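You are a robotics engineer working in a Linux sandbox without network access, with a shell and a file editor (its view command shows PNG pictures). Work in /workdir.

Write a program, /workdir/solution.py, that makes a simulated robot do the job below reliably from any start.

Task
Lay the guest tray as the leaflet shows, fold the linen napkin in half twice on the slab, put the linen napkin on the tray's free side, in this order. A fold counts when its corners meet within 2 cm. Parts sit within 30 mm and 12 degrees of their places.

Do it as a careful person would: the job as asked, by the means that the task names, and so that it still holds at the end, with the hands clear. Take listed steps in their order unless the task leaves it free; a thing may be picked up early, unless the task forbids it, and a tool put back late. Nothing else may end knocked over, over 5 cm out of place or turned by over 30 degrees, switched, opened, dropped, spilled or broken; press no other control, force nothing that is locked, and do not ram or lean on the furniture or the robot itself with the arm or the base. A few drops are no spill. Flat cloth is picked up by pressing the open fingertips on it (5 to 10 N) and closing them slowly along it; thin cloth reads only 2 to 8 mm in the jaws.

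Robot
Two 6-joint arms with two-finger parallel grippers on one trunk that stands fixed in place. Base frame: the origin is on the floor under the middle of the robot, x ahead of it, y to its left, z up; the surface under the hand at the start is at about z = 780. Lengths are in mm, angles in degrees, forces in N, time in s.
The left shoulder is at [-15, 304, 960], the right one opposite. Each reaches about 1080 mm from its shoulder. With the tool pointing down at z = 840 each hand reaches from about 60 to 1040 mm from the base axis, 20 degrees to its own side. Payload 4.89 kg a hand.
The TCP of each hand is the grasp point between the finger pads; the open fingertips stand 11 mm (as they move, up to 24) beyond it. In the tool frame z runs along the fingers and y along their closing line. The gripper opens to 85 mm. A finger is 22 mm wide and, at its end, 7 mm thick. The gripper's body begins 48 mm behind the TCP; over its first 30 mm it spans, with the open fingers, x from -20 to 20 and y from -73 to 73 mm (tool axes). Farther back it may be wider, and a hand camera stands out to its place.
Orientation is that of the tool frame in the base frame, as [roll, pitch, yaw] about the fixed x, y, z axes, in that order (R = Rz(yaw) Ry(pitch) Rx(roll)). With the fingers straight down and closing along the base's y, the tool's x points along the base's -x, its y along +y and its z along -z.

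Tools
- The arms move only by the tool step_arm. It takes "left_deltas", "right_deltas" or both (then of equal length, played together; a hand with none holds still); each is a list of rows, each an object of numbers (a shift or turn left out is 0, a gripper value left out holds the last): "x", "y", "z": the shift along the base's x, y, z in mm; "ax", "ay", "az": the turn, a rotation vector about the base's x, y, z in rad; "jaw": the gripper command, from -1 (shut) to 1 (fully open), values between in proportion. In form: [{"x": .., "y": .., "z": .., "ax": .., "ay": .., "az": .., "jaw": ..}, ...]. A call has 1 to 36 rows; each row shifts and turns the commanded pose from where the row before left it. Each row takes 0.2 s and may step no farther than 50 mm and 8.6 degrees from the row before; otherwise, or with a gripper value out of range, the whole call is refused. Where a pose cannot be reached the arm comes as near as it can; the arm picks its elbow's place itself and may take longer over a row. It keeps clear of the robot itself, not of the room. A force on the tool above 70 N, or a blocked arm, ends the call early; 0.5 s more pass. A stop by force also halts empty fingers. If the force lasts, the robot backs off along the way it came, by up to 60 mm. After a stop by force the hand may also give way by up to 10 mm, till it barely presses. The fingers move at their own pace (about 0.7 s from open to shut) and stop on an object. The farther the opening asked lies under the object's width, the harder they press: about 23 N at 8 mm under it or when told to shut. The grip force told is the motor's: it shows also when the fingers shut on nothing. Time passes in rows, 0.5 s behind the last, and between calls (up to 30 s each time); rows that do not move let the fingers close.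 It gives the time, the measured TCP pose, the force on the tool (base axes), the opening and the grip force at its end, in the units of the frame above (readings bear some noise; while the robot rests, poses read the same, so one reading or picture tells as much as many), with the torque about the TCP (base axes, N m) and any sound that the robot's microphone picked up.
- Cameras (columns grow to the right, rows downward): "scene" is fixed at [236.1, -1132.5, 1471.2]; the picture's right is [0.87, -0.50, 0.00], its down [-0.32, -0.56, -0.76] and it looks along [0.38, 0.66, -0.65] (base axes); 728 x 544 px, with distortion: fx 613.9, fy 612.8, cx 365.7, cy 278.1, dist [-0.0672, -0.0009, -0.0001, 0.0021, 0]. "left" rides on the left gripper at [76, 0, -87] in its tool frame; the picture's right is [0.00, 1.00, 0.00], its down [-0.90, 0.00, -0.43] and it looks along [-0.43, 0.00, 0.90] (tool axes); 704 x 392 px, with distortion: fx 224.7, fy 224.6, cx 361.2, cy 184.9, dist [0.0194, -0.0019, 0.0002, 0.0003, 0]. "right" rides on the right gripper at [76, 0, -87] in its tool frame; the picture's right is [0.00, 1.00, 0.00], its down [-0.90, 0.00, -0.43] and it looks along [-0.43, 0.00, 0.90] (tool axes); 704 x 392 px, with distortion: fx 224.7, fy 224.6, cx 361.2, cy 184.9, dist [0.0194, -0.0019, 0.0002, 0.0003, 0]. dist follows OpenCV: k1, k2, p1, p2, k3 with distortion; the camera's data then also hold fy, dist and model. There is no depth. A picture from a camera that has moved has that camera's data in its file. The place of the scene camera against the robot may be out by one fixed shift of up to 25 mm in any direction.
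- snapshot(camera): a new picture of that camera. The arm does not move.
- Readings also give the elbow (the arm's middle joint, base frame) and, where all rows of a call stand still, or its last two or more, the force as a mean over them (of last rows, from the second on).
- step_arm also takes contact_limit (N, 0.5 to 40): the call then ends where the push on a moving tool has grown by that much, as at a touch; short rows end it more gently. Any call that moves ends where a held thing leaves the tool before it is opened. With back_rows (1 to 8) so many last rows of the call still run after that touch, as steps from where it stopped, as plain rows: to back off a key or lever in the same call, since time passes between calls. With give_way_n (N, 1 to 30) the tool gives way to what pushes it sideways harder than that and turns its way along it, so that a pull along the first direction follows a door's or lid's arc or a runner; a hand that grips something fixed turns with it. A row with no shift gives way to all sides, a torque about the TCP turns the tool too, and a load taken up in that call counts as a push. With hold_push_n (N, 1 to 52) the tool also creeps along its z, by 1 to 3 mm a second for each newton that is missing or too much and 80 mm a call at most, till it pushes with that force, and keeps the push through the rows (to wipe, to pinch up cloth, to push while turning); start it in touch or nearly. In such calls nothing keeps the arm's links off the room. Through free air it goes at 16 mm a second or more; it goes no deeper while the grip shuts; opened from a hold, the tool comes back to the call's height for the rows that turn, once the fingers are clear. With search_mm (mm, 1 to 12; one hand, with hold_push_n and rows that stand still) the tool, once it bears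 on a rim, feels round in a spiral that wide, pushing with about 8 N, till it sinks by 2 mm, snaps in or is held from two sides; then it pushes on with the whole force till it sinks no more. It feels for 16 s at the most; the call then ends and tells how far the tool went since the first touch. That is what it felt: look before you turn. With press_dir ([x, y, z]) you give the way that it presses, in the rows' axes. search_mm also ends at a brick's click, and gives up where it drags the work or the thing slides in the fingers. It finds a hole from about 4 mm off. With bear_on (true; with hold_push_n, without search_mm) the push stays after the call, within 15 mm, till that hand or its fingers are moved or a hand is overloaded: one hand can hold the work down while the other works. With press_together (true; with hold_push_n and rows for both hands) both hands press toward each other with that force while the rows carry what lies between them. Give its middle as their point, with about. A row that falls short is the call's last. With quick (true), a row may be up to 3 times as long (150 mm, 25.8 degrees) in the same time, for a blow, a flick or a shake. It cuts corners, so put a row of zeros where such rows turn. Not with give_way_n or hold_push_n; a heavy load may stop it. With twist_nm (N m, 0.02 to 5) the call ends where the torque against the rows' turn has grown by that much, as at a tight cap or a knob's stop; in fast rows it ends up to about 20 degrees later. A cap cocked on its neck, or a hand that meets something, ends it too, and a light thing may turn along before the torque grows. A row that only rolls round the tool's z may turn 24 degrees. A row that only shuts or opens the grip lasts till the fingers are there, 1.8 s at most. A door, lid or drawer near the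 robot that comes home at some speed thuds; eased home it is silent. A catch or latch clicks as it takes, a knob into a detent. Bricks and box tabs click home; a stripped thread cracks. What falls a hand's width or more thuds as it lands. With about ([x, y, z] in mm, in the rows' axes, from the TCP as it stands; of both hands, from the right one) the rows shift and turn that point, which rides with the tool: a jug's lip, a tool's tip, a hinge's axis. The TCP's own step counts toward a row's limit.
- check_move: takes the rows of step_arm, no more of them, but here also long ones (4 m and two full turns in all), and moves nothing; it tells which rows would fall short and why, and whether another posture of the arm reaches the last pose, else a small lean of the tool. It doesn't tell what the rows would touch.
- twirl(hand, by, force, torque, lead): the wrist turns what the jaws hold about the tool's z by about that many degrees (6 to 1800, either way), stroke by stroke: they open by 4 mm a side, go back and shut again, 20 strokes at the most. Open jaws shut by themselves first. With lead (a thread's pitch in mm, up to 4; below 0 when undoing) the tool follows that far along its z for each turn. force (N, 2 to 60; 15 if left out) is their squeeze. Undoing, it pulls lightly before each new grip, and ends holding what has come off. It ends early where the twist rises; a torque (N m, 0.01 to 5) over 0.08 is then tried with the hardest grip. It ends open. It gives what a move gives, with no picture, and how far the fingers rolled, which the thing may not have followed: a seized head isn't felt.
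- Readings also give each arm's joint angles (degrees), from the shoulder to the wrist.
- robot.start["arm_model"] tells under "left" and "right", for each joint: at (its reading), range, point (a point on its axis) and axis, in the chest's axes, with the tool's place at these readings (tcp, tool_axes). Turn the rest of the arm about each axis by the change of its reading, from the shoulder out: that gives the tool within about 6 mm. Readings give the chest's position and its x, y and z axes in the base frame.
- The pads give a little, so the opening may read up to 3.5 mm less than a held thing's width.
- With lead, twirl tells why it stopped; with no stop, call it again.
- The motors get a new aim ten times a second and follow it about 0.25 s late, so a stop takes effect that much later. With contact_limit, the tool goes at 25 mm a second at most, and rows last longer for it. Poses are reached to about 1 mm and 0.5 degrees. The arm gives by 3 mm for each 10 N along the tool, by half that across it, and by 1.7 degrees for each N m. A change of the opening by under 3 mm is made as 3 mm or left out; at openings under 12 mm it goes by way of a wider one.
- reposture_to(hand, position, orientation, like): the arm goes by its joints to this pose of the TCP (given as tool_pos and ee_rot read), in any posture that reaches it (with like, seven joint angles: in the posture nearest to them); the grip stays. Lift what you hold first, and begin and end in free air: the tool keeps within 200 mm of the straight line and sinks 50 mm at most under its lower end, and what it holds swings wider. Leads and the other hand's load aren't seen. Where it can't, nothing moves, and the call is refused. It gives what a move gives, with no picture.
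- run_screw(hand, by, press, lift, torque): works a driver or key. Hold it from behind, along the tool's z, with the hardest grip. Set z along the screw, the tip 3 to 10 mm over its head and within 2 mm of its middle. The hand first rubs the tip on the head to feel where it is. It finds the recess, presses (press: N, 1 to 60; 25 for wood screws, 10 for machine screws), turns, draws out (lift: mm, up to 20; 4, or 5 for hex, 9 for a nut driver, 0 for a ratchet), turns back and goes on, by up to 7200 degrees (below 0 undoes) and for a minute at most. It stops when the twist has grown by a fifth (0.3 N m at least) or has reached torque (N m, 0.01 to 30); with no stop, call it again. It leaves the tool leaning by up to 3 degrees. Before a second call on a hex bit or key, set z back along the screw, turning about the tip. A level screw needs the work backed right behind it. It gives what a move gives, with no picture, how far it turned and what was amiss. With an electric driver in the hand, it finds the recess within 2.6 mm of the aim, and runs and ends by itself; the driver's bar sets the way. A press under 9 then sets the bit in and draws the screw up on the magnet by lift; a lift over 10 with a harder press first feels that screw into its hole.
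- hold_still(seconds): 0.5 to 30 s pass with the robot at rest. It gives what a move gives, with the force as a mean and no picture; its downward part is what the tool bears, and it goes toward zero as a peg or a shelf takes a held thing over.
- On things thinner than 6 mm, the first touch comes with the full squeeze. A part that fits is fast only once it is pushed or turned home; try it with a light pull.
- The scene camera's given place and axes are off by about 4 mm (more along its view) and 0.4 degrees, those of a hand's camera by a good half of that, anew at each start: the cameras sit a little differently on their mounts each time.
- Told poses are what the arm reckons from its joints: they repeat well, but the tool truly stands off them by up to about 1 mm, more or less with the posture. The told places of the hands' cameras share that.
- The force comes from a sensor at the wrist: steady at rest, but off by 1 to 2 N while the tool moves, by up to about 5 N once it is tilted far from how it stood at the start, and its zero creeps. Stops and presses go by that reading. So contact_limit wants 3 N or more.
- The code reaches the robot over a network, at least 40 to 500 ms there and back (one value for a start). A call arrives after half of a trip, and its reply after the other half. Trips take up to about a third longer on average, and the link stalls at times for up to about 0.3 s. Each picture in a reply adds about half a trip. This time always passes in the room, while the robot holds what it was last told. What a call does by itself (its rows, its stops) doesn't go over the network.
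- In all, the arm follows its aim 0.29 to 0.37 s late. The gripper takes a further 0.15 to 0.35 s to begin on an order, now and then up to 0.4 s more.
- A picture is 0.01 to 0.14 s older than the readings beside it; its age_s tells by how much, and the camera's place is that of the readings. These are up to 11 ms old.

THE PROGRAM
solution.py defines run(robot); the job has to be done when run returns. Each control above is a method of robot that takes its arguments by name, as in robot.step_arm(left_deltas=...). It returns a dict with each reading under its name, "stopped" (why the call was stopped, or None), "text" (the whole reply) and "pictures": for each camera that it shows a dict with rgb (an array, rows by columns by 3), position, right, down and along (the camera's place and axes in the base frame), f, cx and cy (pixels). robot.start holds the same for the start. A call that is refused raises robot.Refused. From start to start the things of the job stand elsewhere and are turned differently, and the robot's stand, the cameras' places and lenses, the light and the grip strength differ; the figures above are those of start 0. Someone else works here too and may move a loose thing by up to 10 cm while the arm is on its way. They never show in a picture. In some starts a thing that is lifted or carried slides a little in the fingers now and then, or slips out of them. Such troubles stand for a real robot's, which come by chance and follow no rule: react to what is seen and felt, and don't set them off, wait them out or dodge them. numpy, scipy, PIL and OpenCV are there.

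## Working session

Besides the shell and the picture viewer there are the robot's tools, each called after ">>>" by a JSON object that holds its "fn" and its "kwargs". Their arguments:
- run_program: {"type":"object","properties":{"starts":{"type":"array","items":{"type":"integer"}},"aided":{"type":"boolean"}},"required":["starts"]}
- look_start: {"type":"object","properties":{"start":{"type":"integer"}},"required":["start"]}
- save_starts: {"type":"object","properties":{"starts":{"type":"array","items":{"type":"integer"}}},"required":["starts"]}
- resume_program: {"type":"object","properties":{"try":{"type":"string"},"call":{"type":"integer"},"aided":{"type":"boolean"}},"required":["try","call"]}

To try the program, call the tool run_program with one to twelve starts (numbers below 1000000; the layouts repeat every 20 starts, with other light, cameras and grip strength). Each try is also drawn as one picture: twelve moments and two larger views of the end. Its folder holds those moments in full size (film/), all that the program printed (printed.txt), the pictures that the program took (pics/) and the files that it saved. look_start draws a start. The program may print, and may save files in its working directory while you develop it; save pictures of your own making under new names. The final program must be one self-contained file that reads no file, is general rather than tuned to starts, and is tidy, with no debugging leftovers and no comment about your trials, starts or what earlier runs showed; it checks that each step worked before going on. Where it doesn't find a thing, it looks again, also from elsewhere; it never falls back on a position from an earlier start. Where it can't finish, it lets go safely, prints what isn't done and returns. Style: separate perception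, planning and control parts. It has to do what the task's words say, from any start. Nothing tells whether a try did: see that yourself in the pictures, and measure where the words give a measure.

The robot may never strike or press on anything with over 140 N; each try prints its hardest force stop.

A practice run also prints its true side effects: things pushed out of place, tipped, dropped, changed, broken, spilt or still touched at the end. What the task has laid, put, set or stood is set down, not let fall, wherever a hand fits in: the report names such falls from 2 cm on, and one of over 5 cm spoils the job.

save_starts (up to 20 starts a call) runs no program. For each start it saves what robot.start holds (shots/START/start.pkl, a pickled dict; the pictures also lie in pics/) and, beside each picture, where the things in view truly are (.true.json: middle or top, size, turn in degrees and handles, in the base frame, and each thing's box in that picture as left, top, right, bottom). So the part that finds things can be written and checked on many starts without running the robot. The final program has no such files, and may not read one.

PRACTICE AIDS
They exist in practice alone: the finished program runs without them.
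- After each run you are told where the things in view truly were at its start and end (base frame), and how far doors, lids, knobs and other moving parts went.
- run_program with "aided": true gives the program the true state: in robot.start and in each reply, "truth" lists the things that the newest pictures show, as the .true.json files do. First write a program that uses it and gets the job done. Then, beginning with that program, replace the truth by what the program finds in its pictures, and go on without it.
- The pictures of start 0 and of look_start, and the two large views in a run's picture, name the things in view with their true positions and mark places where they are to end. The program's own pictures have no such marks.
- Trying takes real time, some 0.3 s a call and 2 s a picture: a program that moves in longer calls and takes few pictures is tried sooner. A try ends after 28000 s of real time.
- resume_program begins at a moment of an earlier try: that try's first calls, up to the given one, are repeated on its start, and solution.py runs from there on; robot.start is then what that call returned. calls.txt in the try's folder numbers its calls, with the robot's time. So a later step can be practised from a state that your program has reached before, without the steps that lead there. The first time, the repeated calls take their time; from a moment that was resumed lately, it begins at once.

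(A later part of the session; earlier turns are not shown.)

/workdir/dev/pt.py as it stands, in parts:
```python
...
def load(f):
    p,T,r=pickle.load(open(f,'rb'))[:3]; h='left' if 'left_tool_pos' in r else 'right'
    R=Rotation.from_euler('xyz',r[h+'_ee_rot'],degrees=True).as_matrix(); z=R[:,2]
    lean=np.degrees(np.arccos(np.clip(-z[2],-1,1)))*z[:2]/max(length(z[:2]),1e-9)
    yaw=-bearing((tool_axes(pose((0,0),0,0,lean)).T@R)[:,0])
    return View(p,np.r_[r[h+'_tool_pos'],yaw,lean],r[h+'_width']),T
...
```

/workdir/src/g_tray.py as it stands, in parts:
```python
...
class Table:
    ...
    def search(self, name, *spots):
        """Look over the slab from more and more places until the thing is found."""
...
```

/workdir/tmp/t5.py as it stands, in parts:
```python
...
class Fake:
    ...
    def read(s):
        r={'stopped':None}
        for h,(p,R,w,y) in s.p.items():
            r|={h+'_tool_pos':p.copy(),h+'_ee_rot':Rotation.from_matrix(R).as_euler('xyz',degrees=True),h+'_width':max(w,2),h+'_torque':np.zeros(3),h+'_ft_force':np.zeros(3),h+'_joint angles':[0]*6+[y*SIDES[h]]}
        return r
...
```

```bash
cd /workdir; cp -r src tmp/src_059; cat > dev/st.py <<'E'
# python dev/st.py batch : corner errors per stage in the napkin's own frame
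import sys,glob,re,numpy as np,ast
np.set_printoptions(linewidth=250,suppress=True)
for d in sorted(glob.glob(f'/workdir/runs/{sys.argv[1]}_start*'),key=lambda d:int(d.split('start')[1])):
    if len(sys.argv)>2 and d.split('start')[1] not in sys.argv[2:]: continue
    T=open(d+'/log.txt').read().split('\n'); print(d[-7:],T[0][12:70],'spreads',sum('DRAPE spread' in l for l in T),'strokes',sum('  stroke' in l for l in T))
    head=0; tag=''
    for l in T:
        if 'DRAPE' in l: head=float(re.search(r'head (\S+)',l)[1]); tag=l.split()[2]; span=re.search(r'\{.*\}',l)[0]
        m=re.search(r'\[\[.*\]\]',l)
        if not m or 'DRAPE' in l: continue
        if not (('DONE' in l and 'iron' not in l) or (tag=='fold_again' and (' bite' in l or 'laid' in l))): continue
        C=np.array(ast.literal_eval(m[0]),float); a=np.radians(head); R=np.array([[np.cos(a),np.sin(a),0],[-np.sin(a),np.cos(a),0],[0,0,1]])
        D=np.linalg.norm(C[:,None]-C,axis=-1)
        if 'spread' in l: print('   ',l[:m.start()],'sides',[round(D[i,(i+1)%4]) for i in range(4)],'z',C[:,2]-780); continue
        if 'fold_once' in l:
            P=sorted([(D[i,j],i,j) for i in range(4) for j in range(i)])[:2]; prev=C
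            print('   ',l[:m.start()],'head',head,[(j,i,((C[i]-C[j])@R.T).round().astype(int).tolist()) for _,i,j in P]); continue
        if ' bite' in l:
            ax=C[np.argmax(D[0])]-C[0]; ax/=np.linalg.norm(ax); print('       ',l[:m.start()].split('bite')[1],((C-prev)@ax).round()); continue
        print('   ',l[:m.start()],((C-C.mean(0))@R.T).round().astype(int).tolist(),'W',D.max().round())
E
python dev/st.py 059
```

```text
start72 1 {'BITES': '3', 'SHUT': '0'} 059_start72 spreads 4 strokes 0
    [269] DONE spread None  sides [261, 268, 262, 270] z [4. 3. 1. 1.]
    [316] DONE fold_once True  head 22.0 [(2, 3, [7, -2, 0]), (0, 1, [2, -2, -8])]
         [42.4, 42.1]  [ 15.  14. -11. -10.]
         [42.4, 42.4]  [ 20.  20. -23. -22.]
         [3.1, 3.6]  [ 38.  39. -41. -43.]
    [373]   laid ['right', 'left'] [3.1, 3.6]  [[8, -8, -3], [-1, 0, -1], [-4, -1, 0], [-4, 10, 3]] W 22.0
    [386] DONE fold_again True  [[9, -8, -2], [0, -1, 0], [-4, -1, 1], [-5, 10, 2]] W 23.0
    [402] DONE serve True  [[5, -7, -3], [1, -1, -1], [-2, -1, 1], [-3, 9, 2]] W 19.0
start73 4 {'BITES': '3', 'SHUT': '1'} 059_start73 spreads 2 strokes 1
    [201] DONE spread None  sides [273, 268, 247, 275] z [4. 3. 1. 1.]
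    [251] DONE fold_once True  head 202.0 [(0, 1, [1, -4, 5]), (2, 3, [-7, 2, -2])]
         [42.4, 42.4]  [11. 10. -5. -7.]
         [42.0, 41.6]  [ 21.  22. -16. -18.]
         [4.8, 8.8]  [ 33.  37. -31. -32.]
    [316]   laid ['right', 'left'] [2.8, 8.4]  [[-5, -2, -2], [14, 6, -2], [-6, -5, 4], [-4, 2, 0]] W 23.0
    [330] DONE fold_again True  [[-5, -2, -1], [15, 6, -1], [-5, -5, 3], [-4, 2, 0]] W 23.0
    [348] DONE serve True  [[-4, -2, -2], [9, 6, -2], [-2, -5, 4], [-3, 2, 0]] W 16.0
start74 7 {'BITES': '3', 'SHUT': '0'} 059_start74 spreads 2 strokes 2
    [221] DONE spread None  sides [271, 272, 264, 271] z [2. 3. 2. 3.]
    [270] DONE fold_once True  head 202.0 [(2, 3, [-3, 2, -2]), (0, 1, [2, -5, 4])]
         [41.9, 42.2]  [ 14.  15. -15. -15.]
         [41.6, 41.6]  [ 29.  29. -29. -29.]
         [9.9, 10.2]  [ 39.  52. -46. -39.]
    [332]   laid ['right', 'left'] [3.2, 3.5]  [[-2, -2, 1], [16, 0, 0], [4, 10, 0], [-18, -8, 0]] W 34.0
    [347] DONE fold_again True  [[-2, -2, 1], [16, 0, 0], [4, 9, 0], [-17, -7, 0]] W 33.0
    [366] DONE serve True  [[-2, -1, 0], [12, 0, 0], [4, 8, 0], [-14, -6, 0]] W 26.0
start75 10 {'BITES': '3', 'SHUT': '1'} 059_start75 spreads 5 strokes 10
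    [509] DONE spread None  sides [264, 267, 271, 262] z [13.  1.  2. 16.]
    [562] DONE fold_once True  head 22.0 [(0, 1, [1, 5, 1]), (2, 3, [16, -13, -9])]
         [42.0, 42.0]  [ 11.  12. -11. -13.]
         [41.6, 42.0]  [ 24.  23. -26. -26.]
         [4.0, 3.6]  [ 42.  45. -43. -43.]
    [624]   laid ['right', 'left'] [3.6, 3.2]  [[-6, -2, -3], [5, 1, -3], [-7, -8, 6], [7, 10, 0]] W 24.0
    [639] DONE fold_again True  [[-6, -2, -3], [5, 2, -3], [-7, -9, 7], [7, 10, 0]] W 25.0
    [657] DONE serve True  [[-4, -3, 1], [-2, -1, -5], [-3, -6, 9], [10, 10, -4]] W 24.0
start76 0 {'BITES': '3', 'SHUT': '1'} 059_start76 spreads 3 strokes 4
    [310] DONE spread None  sides [272, 262, 251, 262] z [1. 1. 3. 0.]
    [363] DONE fold_once True  head 202.0 [(1, 2, [-4, 3, 1]), (0, 3, [-1, 14, 0])]
         [42.2, 42.2]  [  7.  -3. -10.   7.]
         [41.4, 42.2]  [ 19. -13. -23.  19.]
         [3.7, 3.3]  [ 36. -30. -40.  36.]
    [431]   laid ['right', 'left'] [3.3, 3.3]  [[-12, 0, 0], [-10, -11, 0], [13, 8, 0], [9, 2, 1]] W 30.0
    [445] DONE fold_again True  [[-12, 0, 0], [-9, -11, 0], [12, 8, 0], [8, 2, 1]] W 29.0
    [465] DONE serve True  [[-10, 0, 0], [-7, -11, 0], [8, 8, 0], [9, 3, 1]] W 25.0
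start77 3 {'BITES': '3', 'SHUT': '0'} 059_start77 spreads 4 strokes 4
    [385] DONE spread None  sides [268, 268, 270, 269] z [2. 4. 1. 3.]
    [436] DONE fold_once True  head 202.0 [(1, 2, [3, 3, 2]), (0, 3, [9, 5, 2])]
         [42.0, 42.0]  [ 12. -12. -13.  12.]
         [42.4, 42.0]  [ 24. -26. -27.  24.]
         [3.2, 4.0]  [ 41. -42. -46.  41.]
    [498]   laid ['right', 'left'] [2.9, 4.0]  [[-15, -8, -3], [7, 3, 3], [9, 5, -3], [-2, -1, 4]] W 27.0
    [512] DONE fold_again True  [[-14, -8, -3], [7, 3, 3], [10, 5, -3], [-2, -1, 4]] W 27.0
    [532] DONE serve True  [[-12, -9, -4], [6, 5, 3], [6, 6, -4], [-1, -2, 4]] W 23.0
start78 2 {'BITES': '3', 'SHUT': '1'} 059_start78 spreads 3 strokes 1
    [242] DONE spread None  sides [264, 272, 270, 273] z [5. 2. 1. 1.]
    [290] DONE fold_once True  head 22.0 [(2, 3, [1, 0, 1]), (0, 1, [-1, -1, -6])]
         [42.0, 42.4]  [ 12.   9. -12. -13.]
         [42.0, 42.4]  [ 21.  19. -22. -24.]
         [3.2, 3.6]  [ 39.  39. -43. -44.]
    [350]   laid ['right', 'left'] [3.2, 3.2]  [[6, -1, -2], [0, 5, -1], [-3, -3, 1], [-2, 0, 1]] W 10.0
    [364] DONE fold_again True  [[6, -1, -2], [0, 5, -1], [-4, -3, 1], [-2, 0, 1]] W 10.0
    [382] DONE serve True  [[3, -2, -2], [-2, 4, -1], [-3, -2, 1], [1, 1, 2]] W 8.0
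start79 8 {'BITES': '3', 'SHUT': '1'} 059_start79 spreads 3 strokes 3
    [297] DONE spread None  sides [269, 275, 262, 273] z [1. 1. 4. 3.]
    [346] DONE fold_once True  head 22.0 [(1, 2, [-3, 0, 1]), (0, 3, [-4, 4, 1])]
         [41.6, 42.1]  [ 15.  -9. -11.  21.]
         [42.3, 42.3]  [ 24. -16. -17.  27.]
         [10.3, 4.4]  [ 40. -30. -31.  37.]
    [410]   laid ['right', 'left'] [9.9, 3.9]  [[2, 2, -2], [-6, 3, 1], [-6, -3, 3], [11, -2, -2]] W 18.0
    [424] DONE fold_again True  [[2, 2, -2], [-6, 3, 1], [-6, -3, 3], [11, -2, -2]] W 18.0
    [443] DONE serve True  [[1, 2, -2], [-5, 2, 2], [-2, -3, 4], [6, -1, -2]] W 11.0
start80 9 {'BITES': '3', 'SHUT': '0'} 059_start80 spreads 4 strokes 1
    [282] DONE spread None  sides [273, 266, 273, 270] z [13.  8.  1.  4.]
    [326] DONE fold_once True  head 202.0 [(2, 3, [4, -5, 0]), (0, 1, [-1, -4, 10])]
         [42.0, 42.3]  [ 11.  11.  -9. -11.]
         [42.0, 42.3]  [ 24.  24. -23. -24.]
         [7.6, 8.1]  [ 39.  39. -35. -37.]
    [382]   laid ['right', 'left'] [2.5, 2.8]  [[2, -1, 0], [9, -1, 0], [-4, 2, 0], [-7, -1, 0]] W 16.0
    [397] DONE fold_again True  [[2, -1, 0], [10, 0, 0], [-4, 3, 0], [-7, -1, 0]] W 17.0
    [413] DONE serve True  [[1, -1, 0], [2, -1, -1], [1, 3, 0], [-4, -1, 0]] W 6.0
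start81 11 {'BITES': '3', 'SHUT': '0'} 059_start81 spreads 4 strokes 3
    [347] DONE spread None  sides [274, 269, 270, 272] z [1. 1. 5. 1.]
    [400] DONE fold_once True  head 202.0 [(2, 3, [-2, -5, -6]), (0, 1, [-2, 8, -3])]
         [42.1, 42.4]  [ 1.  4. -9. -9.]
         [42.4, 42.1]  [ 13.  16. -22. -20.]
         [8.1, 3.2]  [ 39.  43. -43. -30.]
    [469]   laid ['right', 'left'] [7.3, 3.2]  [[-10, 2, 8], [7, 6, -2], [13, 3, -2], [-9, -10, -2]] W 26.0
    [484] DONE fold_again True  [[-11, 2, 8], [6, 6, -2], [13, 3, -2], [-9, -10, -2]] W 26.0
    [504] DONE serve True  [[-7, 2, 8], [10, 6, -2], [7, 2, -2], [-10, -11, -2]] W 26.0
start82 5 {'BITES': '3', 'SHUT': '0'} 059_start82 spreads 6 strokes 3
    [468] DONE spread None  sides [270, 268, 270, 270] z [ 1. 10.  1.  1.]
    [524] DONE fold_once True  head 202.0 [(0, 3, [4, 3, 0]), (1, 2, [-3, 6, -13])]
         [42.0, 42.4]  [ 11. -13. -12.   9.]
         [42.4, 41.6]  [ 20. -23. -18.  18.]
         [4.1, 10.4]  [ 33. -34. -28.  33.]
    [593]   laid ['right', 'left'] [3.6, 10.4]  [[-4, 3, 0], [19, 16, -4], [-7, -6, -4], [-8, -12, 8]] W 41.0
    [610] DONE fold_again True  [[-4, 3, -2], [20, 16, -3], [-7, -6, -3], [-9, -12, 7]] W 42.0
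    [632] DONE serve True  [[-1, 3, 0], [12, 13, -3], [-6, -5, -3], [-6, -12, 7]] W 32.0
start83 6 {'BITES': '3', 'SHUT': '1'} 059_start83 spreads 2 strokes 1
    [222] DONE spread None  sides [271, 273, 257, 277] z [ 1.  2. 14.  3.]
    [278] DONE fold_once True  head 202.0 [(0, 1, [0, 0, 2]), (2, 3, [-14, -4, -15])]
         [42.4, 42.0]  [ 13.  13. -13. -14.]
         [42.0, 42.4]  [ 26.  26. -27. -27.]
         [3.6, 3.2]  [ 42.  42. -44. -46.]
    [351]   laid ['right', 'left'] [3.6, 2.8]  [[2, 4, -4], [6, 4, -4], [-3, -11, 14], [-4, 2, -4]] W 25.0
    [367] DONE fold_again True  [[1, 4, -4], [6, 4, -4], [-3, -9, 13], [-4, 2, -4]] W 23.0
    [389] DONE serve True  [[1, 2, -4], [2, 2, -4], [0, -5, 11], [-3, 2, -3]] W 17.0
```

```bash
cd /workdir && cat > dev/tc2.py <<'E'
import sys,pickle,numpy as np
for s in sys.argv[2:]:
    ev=pickle.load(open(f'/workdir/runs/{sys.argv[1]}_start{s}/events.pkl','rb')); print(s)
    i=max(k for k,e in enumerate(ev) if e[1]=='DRAPE'); a=np.radians(ev[i][4]['heading']); R=np.array([[np.cos(a),np.sin(a),0],[-np.sin(a),np.cos(a),0],[0,0,1]]); last=None
    for e in ev[i+12:]:
        C=np.array(e[3],float); X=((C-C.mean(0))@R.T).round().astype(int); w={h[0]:(round(v[0][2]-780),v[2]) for h,v in e[2].items()}
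        if np.ptp(X[:,0])<70 and (last is None or abs(X-last).max()>1): print('  ',e[0],e[1],w,X.T.tolist(),'z',round(C[:,2].mean()-780)); last=X
E
python dev/tc2.py 059 72 73 74 77 80 82 83 76
```

```text
72
   369.9 fold_again {'l': (158, 3.6), 'r': (157, 3.1)} [[12, 3, -7, -8], [-6, 0, -1, 7], [3, -1, -3, 2]] z 38
   373.2 fold_again {'l': (36, 3.6), 'r': (36, 3.1)} [[8, -1, -4, -4], [-8, 0, -1, 10], [-3, -1, 0, 3]] z 4
   390.5 serve {'r': (38, 2.9)} [[9, 0, -4, -5], [-8, -1, -1, 10], [-2, -1, 1, 1]] z 3
   395.4 serve {'r': (38, 2.9)} [[5, 0, -3, -2], [-7, -1, -1, 10], [-3, -1, 1, 2]] z 7
73
   312.0 fold_again {'l': (157, 8.4), 'r': (157, 2.8)} [[2, 6, -3, -5], [0, 6, -8, 2], [-7, 10, -1, -1]] z 26
   315.5 fold_again {'l': (36, 8.4), 'r': (36, 2.8)} [[-5, 14, -6, -4], [-2, 6, -5, 2], [-2, -2, 4, 0]] z 2
   340.3 serve {'r': (38, 2.8)} [[-4, 9, -2, -3], [-2, 6, -5, 2], [-2, -2, 4, 0]] z 6
74
   328.2 fold_again {'l': (157, 3.5), 'r': (157, 3.2)} [[1, 11, -10, -2], [-1, -3, 10, -6], [-6, 11, 10, -16]] z 36
   331.7 fold_again {'l': (36, 3.5), 'r': (36, 3.2)} [[-2, 16, 4, -18], [-2, 0, 10, -8], [1, 0, 0, 0]] z 1
   357.3 serve {'r': (39, 2.6)} [[-2, 12, 4, -14], [-1, 0, 8, -7], [0, 0, 0, 0]] z 4
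77
   494.1 fold_again {'l': (158, 4.0), 'r': (157, 2.9)} [[-9, 7, 12, -9], [-11, 7, 2, 2], [-13, 5, 2, 5]] z 42
   497.5 fold_again {'l': (35, 4.0), 'r': (36, 2.9)} [[-15, 7, 9, -2], [-8, 3, 5, -1], [-3, 3, -3, 4]] z 4
   522.8 serve {'r': (38, 2.3)} [[-11, 5, 6, 0], [-9, 5, 6, -1], [-4, 4, -4, 4]] z 8
80
   379.1 fold_again {'l': (157, 2.8), 'r': (156, 2.5)} [[-5, 11, -3, -4], [-1, -3, 5, -2], [0, 5, 0, -6]] z 37
   382.4 fold_again {'l': (36, 2.8), 'r': (36, 2.5)} [[2, 9, -4, -7], [-1, -1, 2, -1], [0, 0, 0, 0]] z 1
   406.5 serve {'r': (38, 2.8)} [[2, 3, 0, -4], [-1, -1, 3, -1], [0, -1, 0, 0]] z 5
82
   589.6 fold_again {'l': (157, 10.4), 'r': (158, 3.6)} [[-8, 18, -1, -8], [6, 10, -6, -9], [0, 16, -9, -7]] z 23
   593.4 fold_again {'l': (36, 10.4), 'r': (36, 3.6)} [[-4, 20, -7, -8], [3, 16, -6, -12], [0, -4, -4, 8]] z 4
   597.5 fold_again {'r': (36, 20.4)} [[-4, 20, -7, -9], [3, 16, -6, -12], [-2, -3, -3, 7]] z 4
   621.7 serve {'r': (38, 2.4)} [[-2, 12, -5, -6], [2, 14, -5, -12], [0, -3, -3, 7]] z 7
83
   347.2 fold_again {'l': (157, 2.8), 'r': (157, 3.6)} [[4, 16, -18, -3], [2, 1, -5, 2], [-2, 0, 6, -2]] z 40
   351.0 fold_again {'l': (36, 2.8), 'r': (36, 3.6)} [[1, 5, -2, -5], [4, 4, -11, 2], [-4, -4, 14, -4]] z 6
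   367.0 fold_again {'r': (38, 19.6)} [[1, 6, -3, -4], [4, 4, -9, 2], [-4, -4, 13, -4]] z 5
   378.3 serve {'r': (38, 2.8)} [[1, 2, -1, -3], [2, 2, -5, 2], [-4, -4, 11, -3]] z 8
76
   427.0 fold_again {'l': (158, 3.3), 'r': (156, 3.3)} [[-12, 12, 12, -13], [4, -15, 6, 4], [-11, -10, 3, 17]] z 38
   430.6 fold_again {'l': (36, 3.3), 'r': (36, 3.3)} [[-12, -10, 13, 9], [0, -11, 8, 2], [0, 0, 0, 1]] z 1
   456.2 serve {'r': (39, 2.2)} [[-10, -7, 8, 9], [0, -11, 8, 3], [0, 0, 0, 1]] z 4
```

```bash
cd /workdir && cat dev/pt.py dev/big.py; python - <<'E'
import glob,pickle,cv2,numpy as np
ims=[]
for s in range(72,84):
    f=sorted(glob.glob(f'runs/059_start{s}/p*_serve.pkl'))[-1]
    p,T,r=pickle.load(open(f,'rb')); im=cv2.resize(p['rgb'][40:260,250:470,::-1],None,fx=1.6,fy=1.6,interpolation=cv2.INTER_CUBIC); cv2.putText(im,str(s),(3,14),0,0.5,(0,255,255)); ims.append(im)
cv2.imwrite('tmp/a.png',np.vstack([np.hstack(ims[i:i+4]) for i in range(0,12,4)]))
E
```

```text
import pickle,glob,time,sys
exec(open('/workdir/src/a_common.py').read()+open('/workdir/src/b_perception.py').read()+open('/workdir/src/c_cloth_view.py').read())
np.set_printoptions(precision=1,suppress=True,linewidth=220)
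NAME={'tray':'guest tray','cup':'teacup','creamer':'creamer','saucer':'tea saucer','tea cake':'wrapped tea cake','rice cake':'wrapped rice cake','leaflet':'leaflet'}
def load(f):
    p,T,r=pickle.load(open(f,'rb'))[:3]; h='left' if 'left_tool_pos' in r else 'right'
    R=Rotation.from_euler('xyz',r[h+'_ee_rot'],degrees=True).as_matrix(); z=R[:,2]
    lean=np.degrees(np.arccos(np.clip(-z[2],-1,1)))*z[:2]/max(length(z[:2]),1e-9)
    yaw=-bearing((tool_axes(pose((0,0),0,0,lean)).T@R)[:,0])
    return View(p,np.r_[r[h+'_tool_pos'],yaw,lean],r[h+'_width']),T
def truth(T,kind):
    out=[]
    for t in T:
        if t['name']!=NAME[kind]: continue
        c=np.array(t['centre'][:2]); y=t['yaw']
        if kind=='cup': c=c-13.5*towards(y)
        if kind=='creamer': y-=90
        if kind=='leaflet': c=c-96*towards(y+90)
        out.append(Thing(kind,c,y,t['foot_top_z'][0]))
    return out
def err(f,ts):
    if not ts: return f'{f.xy} ? s{f.score:.2f}'
    t=min(ts,key=lambda t:length(t.xy-f.xy)); a=wrap(f.turn-t.turn,360 if f.kind in('cup','creamer') else 180)
    return f'({f.xy[0]-t.xy[0]:.0f},{f.xy[1]-t.xy[1]:.0f}|{a:.0f})s{f.score:.2f}'
def draw(v,c,H,sc,sil=None,T=None,text='',marks=()):
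    g=np.arange(-H,H,sc); X=at_height(c+np.stack(np.meshgrid(-g,-g,indexing='ij'),-1),782.)
    im=np.ascontiguousarray(cv2.remap(v.picture['rgb'],v.pixels(X),None,cv2.INTER_CUBIC)[:,:,::-1])
    px=lambda p:(int((c[1]+H-p[1])/sc),int((c[0]+H-p[0])/sc))
    if sil is not None:
        for p in sil.border[::3]: cv2.circle(im,px(p),0,(255,80,0))
        for t in sil.tips(): cv2.line(im,px(t.xy),px(t.xy+12*towards(t.inward)),(0,255,255))
    for t in T or []:
        for i,k in enumerate(t.get('own_corners',[]) if t['name']=='linen napkin' else []):
            cv2.circle(im,px(k),3,(0,0,255),1); cv2.putText(im,f'{i}:{int(k[2]-780)}',px(k),0,0.35,(255,0,255))
    for m in marks: cv2.drawMarker(im,px(m),(255,255,255),cv2.MARKER_CROSS,8)
    cv2.putText(im,text,(3,12),0,0.4,(0,255,255)); return im
def sheet(ims,cols,f='/workdir/tmp/a.png'):
    while len(ims)%cols: ims.append(ims[0]*0)
    cv2.imwrite(f,np.vstack([np.hstack(ims[i:i+cols]) for i in range(0,len(ims),cols)]))
# python dev/big.py cols half scale run:picno ... 
import sys; sys.path.insert(0,'/workdir/dev')
from pt import *
ims=[]
for a in sys.argv[4:]:
    d,n=a.split(':'); f=glob.glob(f'/workdir/runs/{d.replace("s","_start")}/p{int(n):03d}_*.pkl')[0]
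    v,T=load(f); nap=[t for t in T if t['name']=='linen napkin']; c=np.array(nap[0]['centre'][:2])
    ims.append(draw(v,c,int(sys.argv[2]),float(sys.argv[3]),None,T,a))
sheet(ims,int(sys.argv[1]))
```

View /workdir/tmp/a.png

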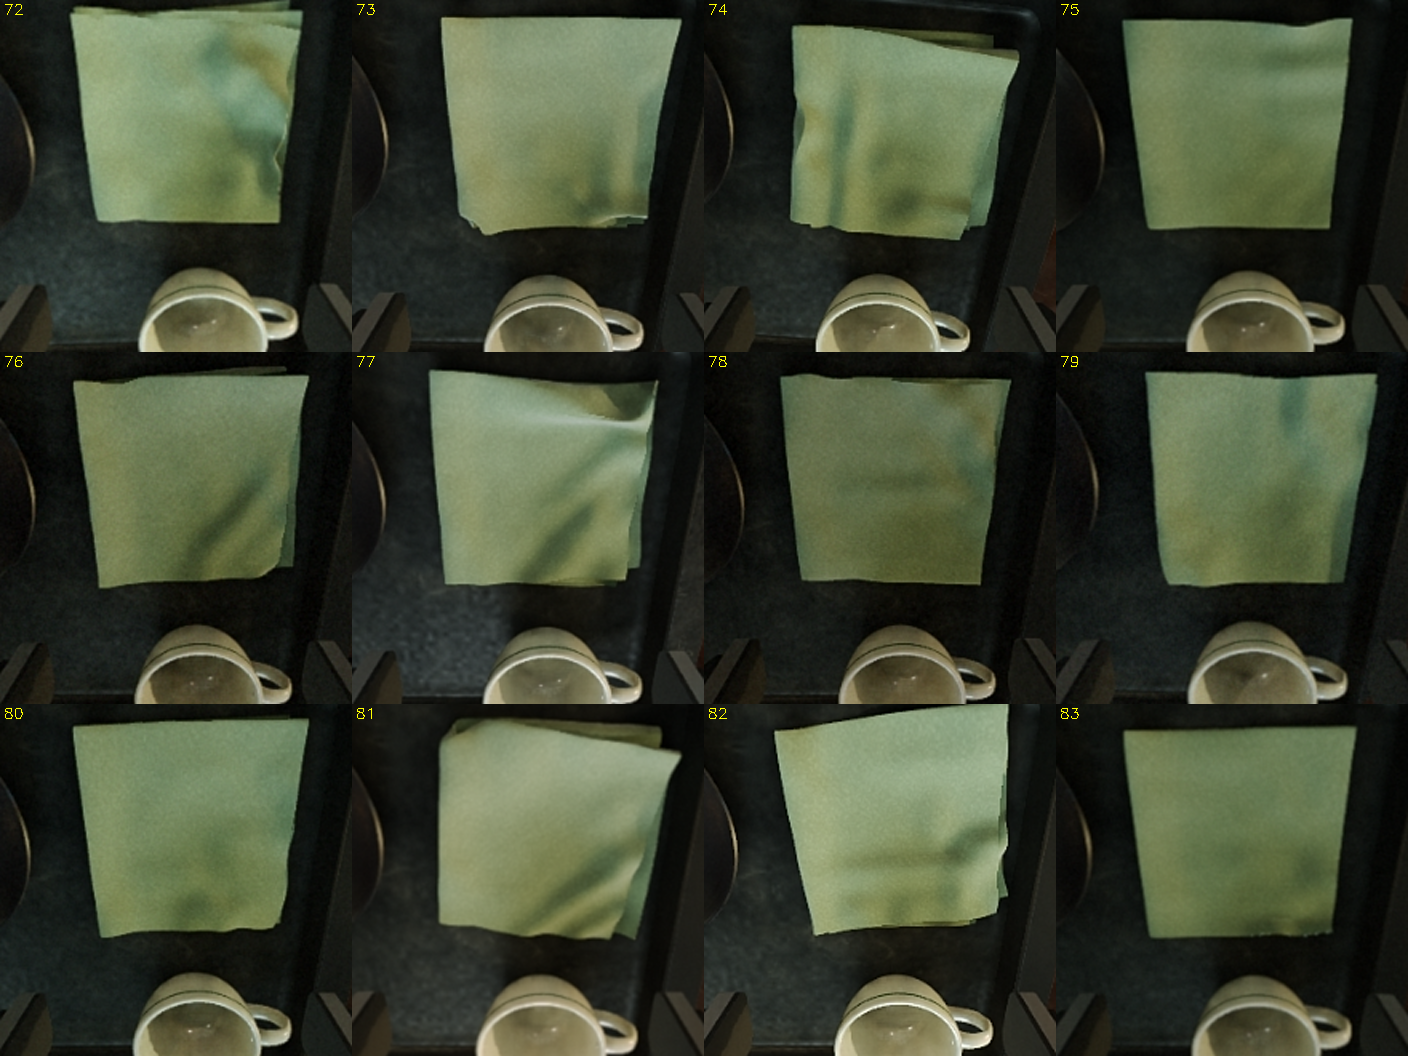

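```bash
cd /workdir && wc -l src/* && cat src/e_cloth_plan.py
```

```text
  104 src/a_common.py
  220 src/b_perception.py
   95 src/c_cloth_view.py
  246 src/d_planning.py
  223 src/e_cloth_plan.py
  103 src/f_control.py
  207 src/g_tray.py
  205 src/h_napkin.py
 1403 total
# ---------------------------------------------------------------- planning: the napkin

NAPKIN = 275.0
BITE = 40.0
# How much of the twice folded napkin stands between the jaws as a fin, and how the hands then lean.
FIN, FIN_PITCH = 41.0, 30.0


def bench_of(tray):
    """The middle of the slab's stretch left of the tray, which both hands reach."""
    return np.array([max(tray.xy[0] + 35, 545), tray.xy[1] + 460])


def corners_of(box, half):
    return np.array([box.point(*(half * signs)) for signs in ((1, 1), (-1, 1), (-1, -1), (1, -1))])


@dataclass
class Drape:
    """Pinch cloth, lift it, turn it and lay it down, so that it trails behind the hands.

    grips holds each hand's (x, y, yaw). The cloth lies toward `tail` from them and hangs down by
    `hang`. It is laid by moving toward `heading`, dragged by `drag`, until the hands are at `end`,
    `rest` above the slab. The fingers lean toward each other by `splay`, and back by the two
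    `pitches`, at the beginning and at the end of the laying.
    """
    grips: dict
    tail: float
    end: np.ndarray
    heading: float
    hang: float
    drag: float
    height: float = 40
    rest: float = 24
    pitches: tuple = (0, 0)
    splay: float = 0
    slack: float = 0
    bites: int = 1

    @property
    def middle(self):
        return np.mean([grip[:2] for grip in self.grips.values()], 0)

    @property
    def span(self):
        return sum(length(grip[:2] - self.middle) for grip in self.grips.values())

    @property
    def laid_centre(self):
        return self.end - self.hang / 2 * towards(self.heading)

    def poses(self, xy, z, turned, stretch=0.0, pitch=0.0, opening=0.0):
        turn = turned * wrap(self.heading + 180 - self.tail)
        frame, poses = Thing("napkin", xy, turn), {}
        for hand, (x, y, yaw) in self.grips.items():
            offset = (x, y) - self.middle
            point = frame.point(*(offset + stretch / 2 * offset / max(length(offset), 1)))
            lean = self.splay * (xy - point) / max(length(offset), 1) - pitch * towards(self.heading)
            ridge = towards(yaw + turn)
            free = np.outer(ridge, ridge) if opening else np.eye(2)
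            poses[hand] = within_reach(
                hand, lambda more: tip_pose(point, z, yaw + turn, free @ (lean + more), opening), point)
        return poses

    def hover(self, z):
        return self.poses(self.middle, z, 0, opening=BITE)

    def slackening(self):
        """The hands' shifts that leave enough cloth between them for their inner fingers to gather."""
        return {hand: self.slack * (self.middle - grip[:2]) / max(self.span, 1) for hand, grip in self.grips.items()}

    def lifting(self, stretch=0.0):
        top = SLAB + self.hang + self.height
        start = self.end - (self.hang + self.drag + 20) * towards(self.heading)
        return [self.poses(self.middle, SLAB + 60, 0, stretch)] + [
            self.poses(self.middle + (start - self.middle) * share, top, share, stretch, share * self.pitches[0])
            for share in (0, 0.33, 0.67, 1)]

    def laying(self, stretch=0.0):
        heights = self.hang * np.array([1, 0.92, 0.62, 0.25, 0])
        backs = heights + self.drag * np.array([1, 0.7, 0.25, 0.1, 0]) - [0, 0, 12, 12, 0]
        pitches = np.interp((0, 0.1, 0.5, 0.9, 1), (0, 1), self.pitches)
        return [self.poses(self.end - back * towards(self.heading), SLAB + z, 1, stretch, pitch)
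                for back, z, pitch in zip(backs, heights + [12, 0, 0, 0, self.rest], pitches)]

    def merit(self, things):
        """The least room on the way, up to what is ample, and that less a little for turning and leaning."""
        first = self.hover(SLAB + 5)
        slackened = {hand: shifted(first[hand], at_height(shift, 0.0)) for hand, shift in self.slackening().items()}
        room = min(room_at(first, things, BITE), room_at(slackened, things, BITE), 20)
        for poses in self.lifting(-self.slack) + self.laying() if room > 0 else ():
            room = min(room, room_at(poses, things, 0))
        awkward = sum(abs(p[3]) / 60 + length(p[4:]) / 2 for p in first.values())
        askew = abs(wrap(self.heading, 180)) / 10 * (len(first) - 1)
        return room, room - awkward - askew - abs(wrap(self.heading + 180 - self.tail)) / 30


def best_drape(drapes, things, flips=(0, 180)):
    """The best of the drapes, with each hand either way round; None if there is no room for any."""
    options = []
    for drape in drapes:
        for turns in product(flips, repeat=len(drape.grips)):
            grips = {hand: (x, y, unwound(hand, pose((x, y), SLAB, yaw + turn))[3])
                     for (hand, (x, y, yaw)), turn in zip(drape.grips.items(), turns)}
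            room, merit = replace(drape, grips=grips).merit(things)
            if room > 0:
                options.append((merit, replace(drape, grips=grips)))
    return max(options, key=lambda option: option[0])[1] if options else None


def tip_grip(tip):
    """Where a tip of the cloth is pinched, and the yaw that closes the jaws along it."""
    return (*(tip.xy + 30 * towards(tip.inward)), tip.inward + 90)


def plan_hang(tips, bench, things):
    """Lift the cloth by the first tip that a hand can take, and draw it out on the bench."""
    ends = (((-100, 85), 125), ((-100, -105), -125))
    for tip in tips:
        drape = best_drape([Drape({hand: tip_grip(tip)}, tip.inward, bench + end, heading, 345, 25, height=100)
                            for hand in HANDS for end, heading in ends], things)
        if drape:
            return drape
    raise Failure("the napkin is out of reach")


def two_handed(first, second, tails, centre, hang, drag, headings, **manner):
    """Drapes with the two grips, that leave the middle of what hangs near the centre."""
    return [Drape(dict(zip(hands, (first, second))), tail, centre + (hang / 2 - 15) * towards(heading) + (drag / 4, 0),
                  heading, hang, drag, **manner)
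            for hands in (HANDS, HANDS[::-1]) for tail in tails for heading in headings
            if abs(wrap(heading + 180 - tail)) < 100]


def plan_by_tips(first, second, centre, bench, things, over=False):
    """Lift the cloth by two tips and lay it on the bench, with the same face up or turned over."""
    across = bearing(second.xy - first.xy) + 90
    body = (centre - first.xy) @ towards(across)
    tails = [across + turn + 180 * over for turn, sign in ((0, 1), (180, -1)) if sign * body > -20]
    square = replace(second, inward=across + 180 * (abs(wrap(second.inward - across)) > 90))
    for tip, splay in ((second, 0), (second, 14), (square, 14)):
        drape = best_drape(two_handed(tip_grip(first), tip_grip(tip), tails, bench, 238, 45, (0, 180, -25, 25, 155, 205),
                                      splay=splay, slack=np.clip(length(tip.xy - first.xy) - 200, 0, 30)), things)
        if drape:
            return drape
    return None


def plan_spread(seen, anchor, bench, things):
    """Lift the cloth by the anchor tip and one that may be the next corner, or else lies on its hem."""
    def span(tip):
        return length(tip.xy - anchor.xy)

    tips = [tip for tip in seen.tips(160) if 130 < span(tip) < NAPKIN + 15]
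    hems = [tip for tip in tips if span(tip) > NAPKIN - 50 and tip.angle < 140 and seen.bulge(anchor, tip) < 22]
    corners = [tip for tip in tips if tip.angle < 108]
    shoulders = [tip for tip in tips if seen.bulge(anchor, tip) < 14]
    ranked = (sorted(hems, key=lambda tip: tip.angle + seen.bulge(anchor, tip))
              + sorted(corners, key=lambda tip: tip.angle) + sorted(shoulders, key=span)[::-1])
    return next(filter(None, (plan_by_tips(anchor, tip, seen.centre, bench, things) for tip in ranked)), None)


def plan_turning_over(seen, bench, things):
    """Lift the open cloth by its best two corners and lay it the other way up, which brings tucks on top."""
    corners = corners_of(*seen.rectangle())
    gaps, inwards = np.maximum(seen.gaps(corners), 0), bearing((seen.centre - corners).T)
    tips = [Tip(corner + gap * towards(inward), 90, inward, 0) for corner, gap, inward in zip(corners, gaps, inwards)]
    return next(filter(None, (plan_by_tips(tips[i - 1], tips[i], seen.centre, bench, things, over=True)
                              for i in np.argsort(gaps + np.roll(gaps, 1)))), None)


def plan_stroke(xy, inward, things):
    """The hand, and its pose above the point, that opens its fingertips along a corner's diagonal."""
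    drape = best_drape([Drape({hand: (*xy, inward + 90)}, inward, xy + 30 * towards(inward), inward + 180, 20, 0)
                        for hand in HANDS], things)
    return drape.hover(SLAB + 70) if drape else {}


def plan_first_fold(box, half, smooth_side, bench, things):
    """Lift the middle line by its ends and lay both halves down together, the smoother one below."""
    for headings in ((22, 202), (8, 188, 35, 215)):
        drapes = []
        for axis, sign in product((0, 1), (1, -1)):
            line, below = box.turn + 90 * axis, box.turn + 90 * axis + 90 * sign
            smooth = np.cos(np.radians(below - smooth_side))
            middle = box.xy + smooth * (half[1 - axis] - NAPKIN / 2 + 2) * towards(below)
            grips = [(*(middle + end * (half[axis] - 18) * towards(line)), line) for end in (1, -1)]
            drapes += two_handed(*grips, [below + 180], bench, 116, 150, headings, pitches=(0, 10), rest=7)
        drape = (best_drape([drape for drape in drapes if abs(wrap(drape.tail - smooth_side)) > 120], things)
                 or best_drape(drapes, things))
        if drape:
            return drape
    return None


def plan_second_fold(box, half, tray, things):
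    """Lift the strip's middle by its ends, the cameras outward, and lay it in line with the tray's free side."""
    line = wrap(box.turn + 90, 180)
    near, far = (box.xy + end * (half[1] - 18) * towards(line) for end in (-1, 1))
    drapes = [Drape({"right": (*near, line), "left": (*far, line + 180)}, line + 90, tray.point(u, FREE_SIDE[1] + v),
                    tray.turn + askew, NAPKIN / 2 - FIN, drag, rest=16, pitches=(FIN_PITCH,) * 2, splay=15, bites=BITES)
              for u, v, askew, drag in ((-345, 0, 0, 90), (-320, 0, 0, 70), (-320, 10, 8, 60), (-320, 20, 16, 60))]
    return next(filter(None, (best_drape([drape], things, flips=(0,)) for drape in drapes)), None)


def fin_pose(xy, z, heading, splay=0.0, opening=0.0):
    """The right hand's pose on the fin of a napkin that it tows toward the heading."""
    lean = splay * towards(heading + 90) - FIN_PITCH * towards(heading)
    return tip_pose(xy, SLAB + z, heading + 90, lean, opening)


def plan_handover(drape):
    """The right hand's open jaws at the fin's middle: first clear of the left hand, then upright."""
    middle = drape.end - 4 * towards(drape.heading + 90)
    return [fin_pose(middle, 17, drape.heading, splay, 20) for splay in (24, 0)]


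def plan_tow(start, tray):
    """The low way on which the right hand draws the napkin over the tray's rim onto its free side."""
    first, last = tray.local(start)[0] + 20, FREE_SIDE[0] + NAPKIN / 4 - FIN + 6
    return [fin_pose(tray.point(u, FREE_SIDE[1] - 7), z, tray.turn)
            for u, z in ((first, 20), (-255, 40), (-120, 40), (last - 25, 24), (last, 17))]
```

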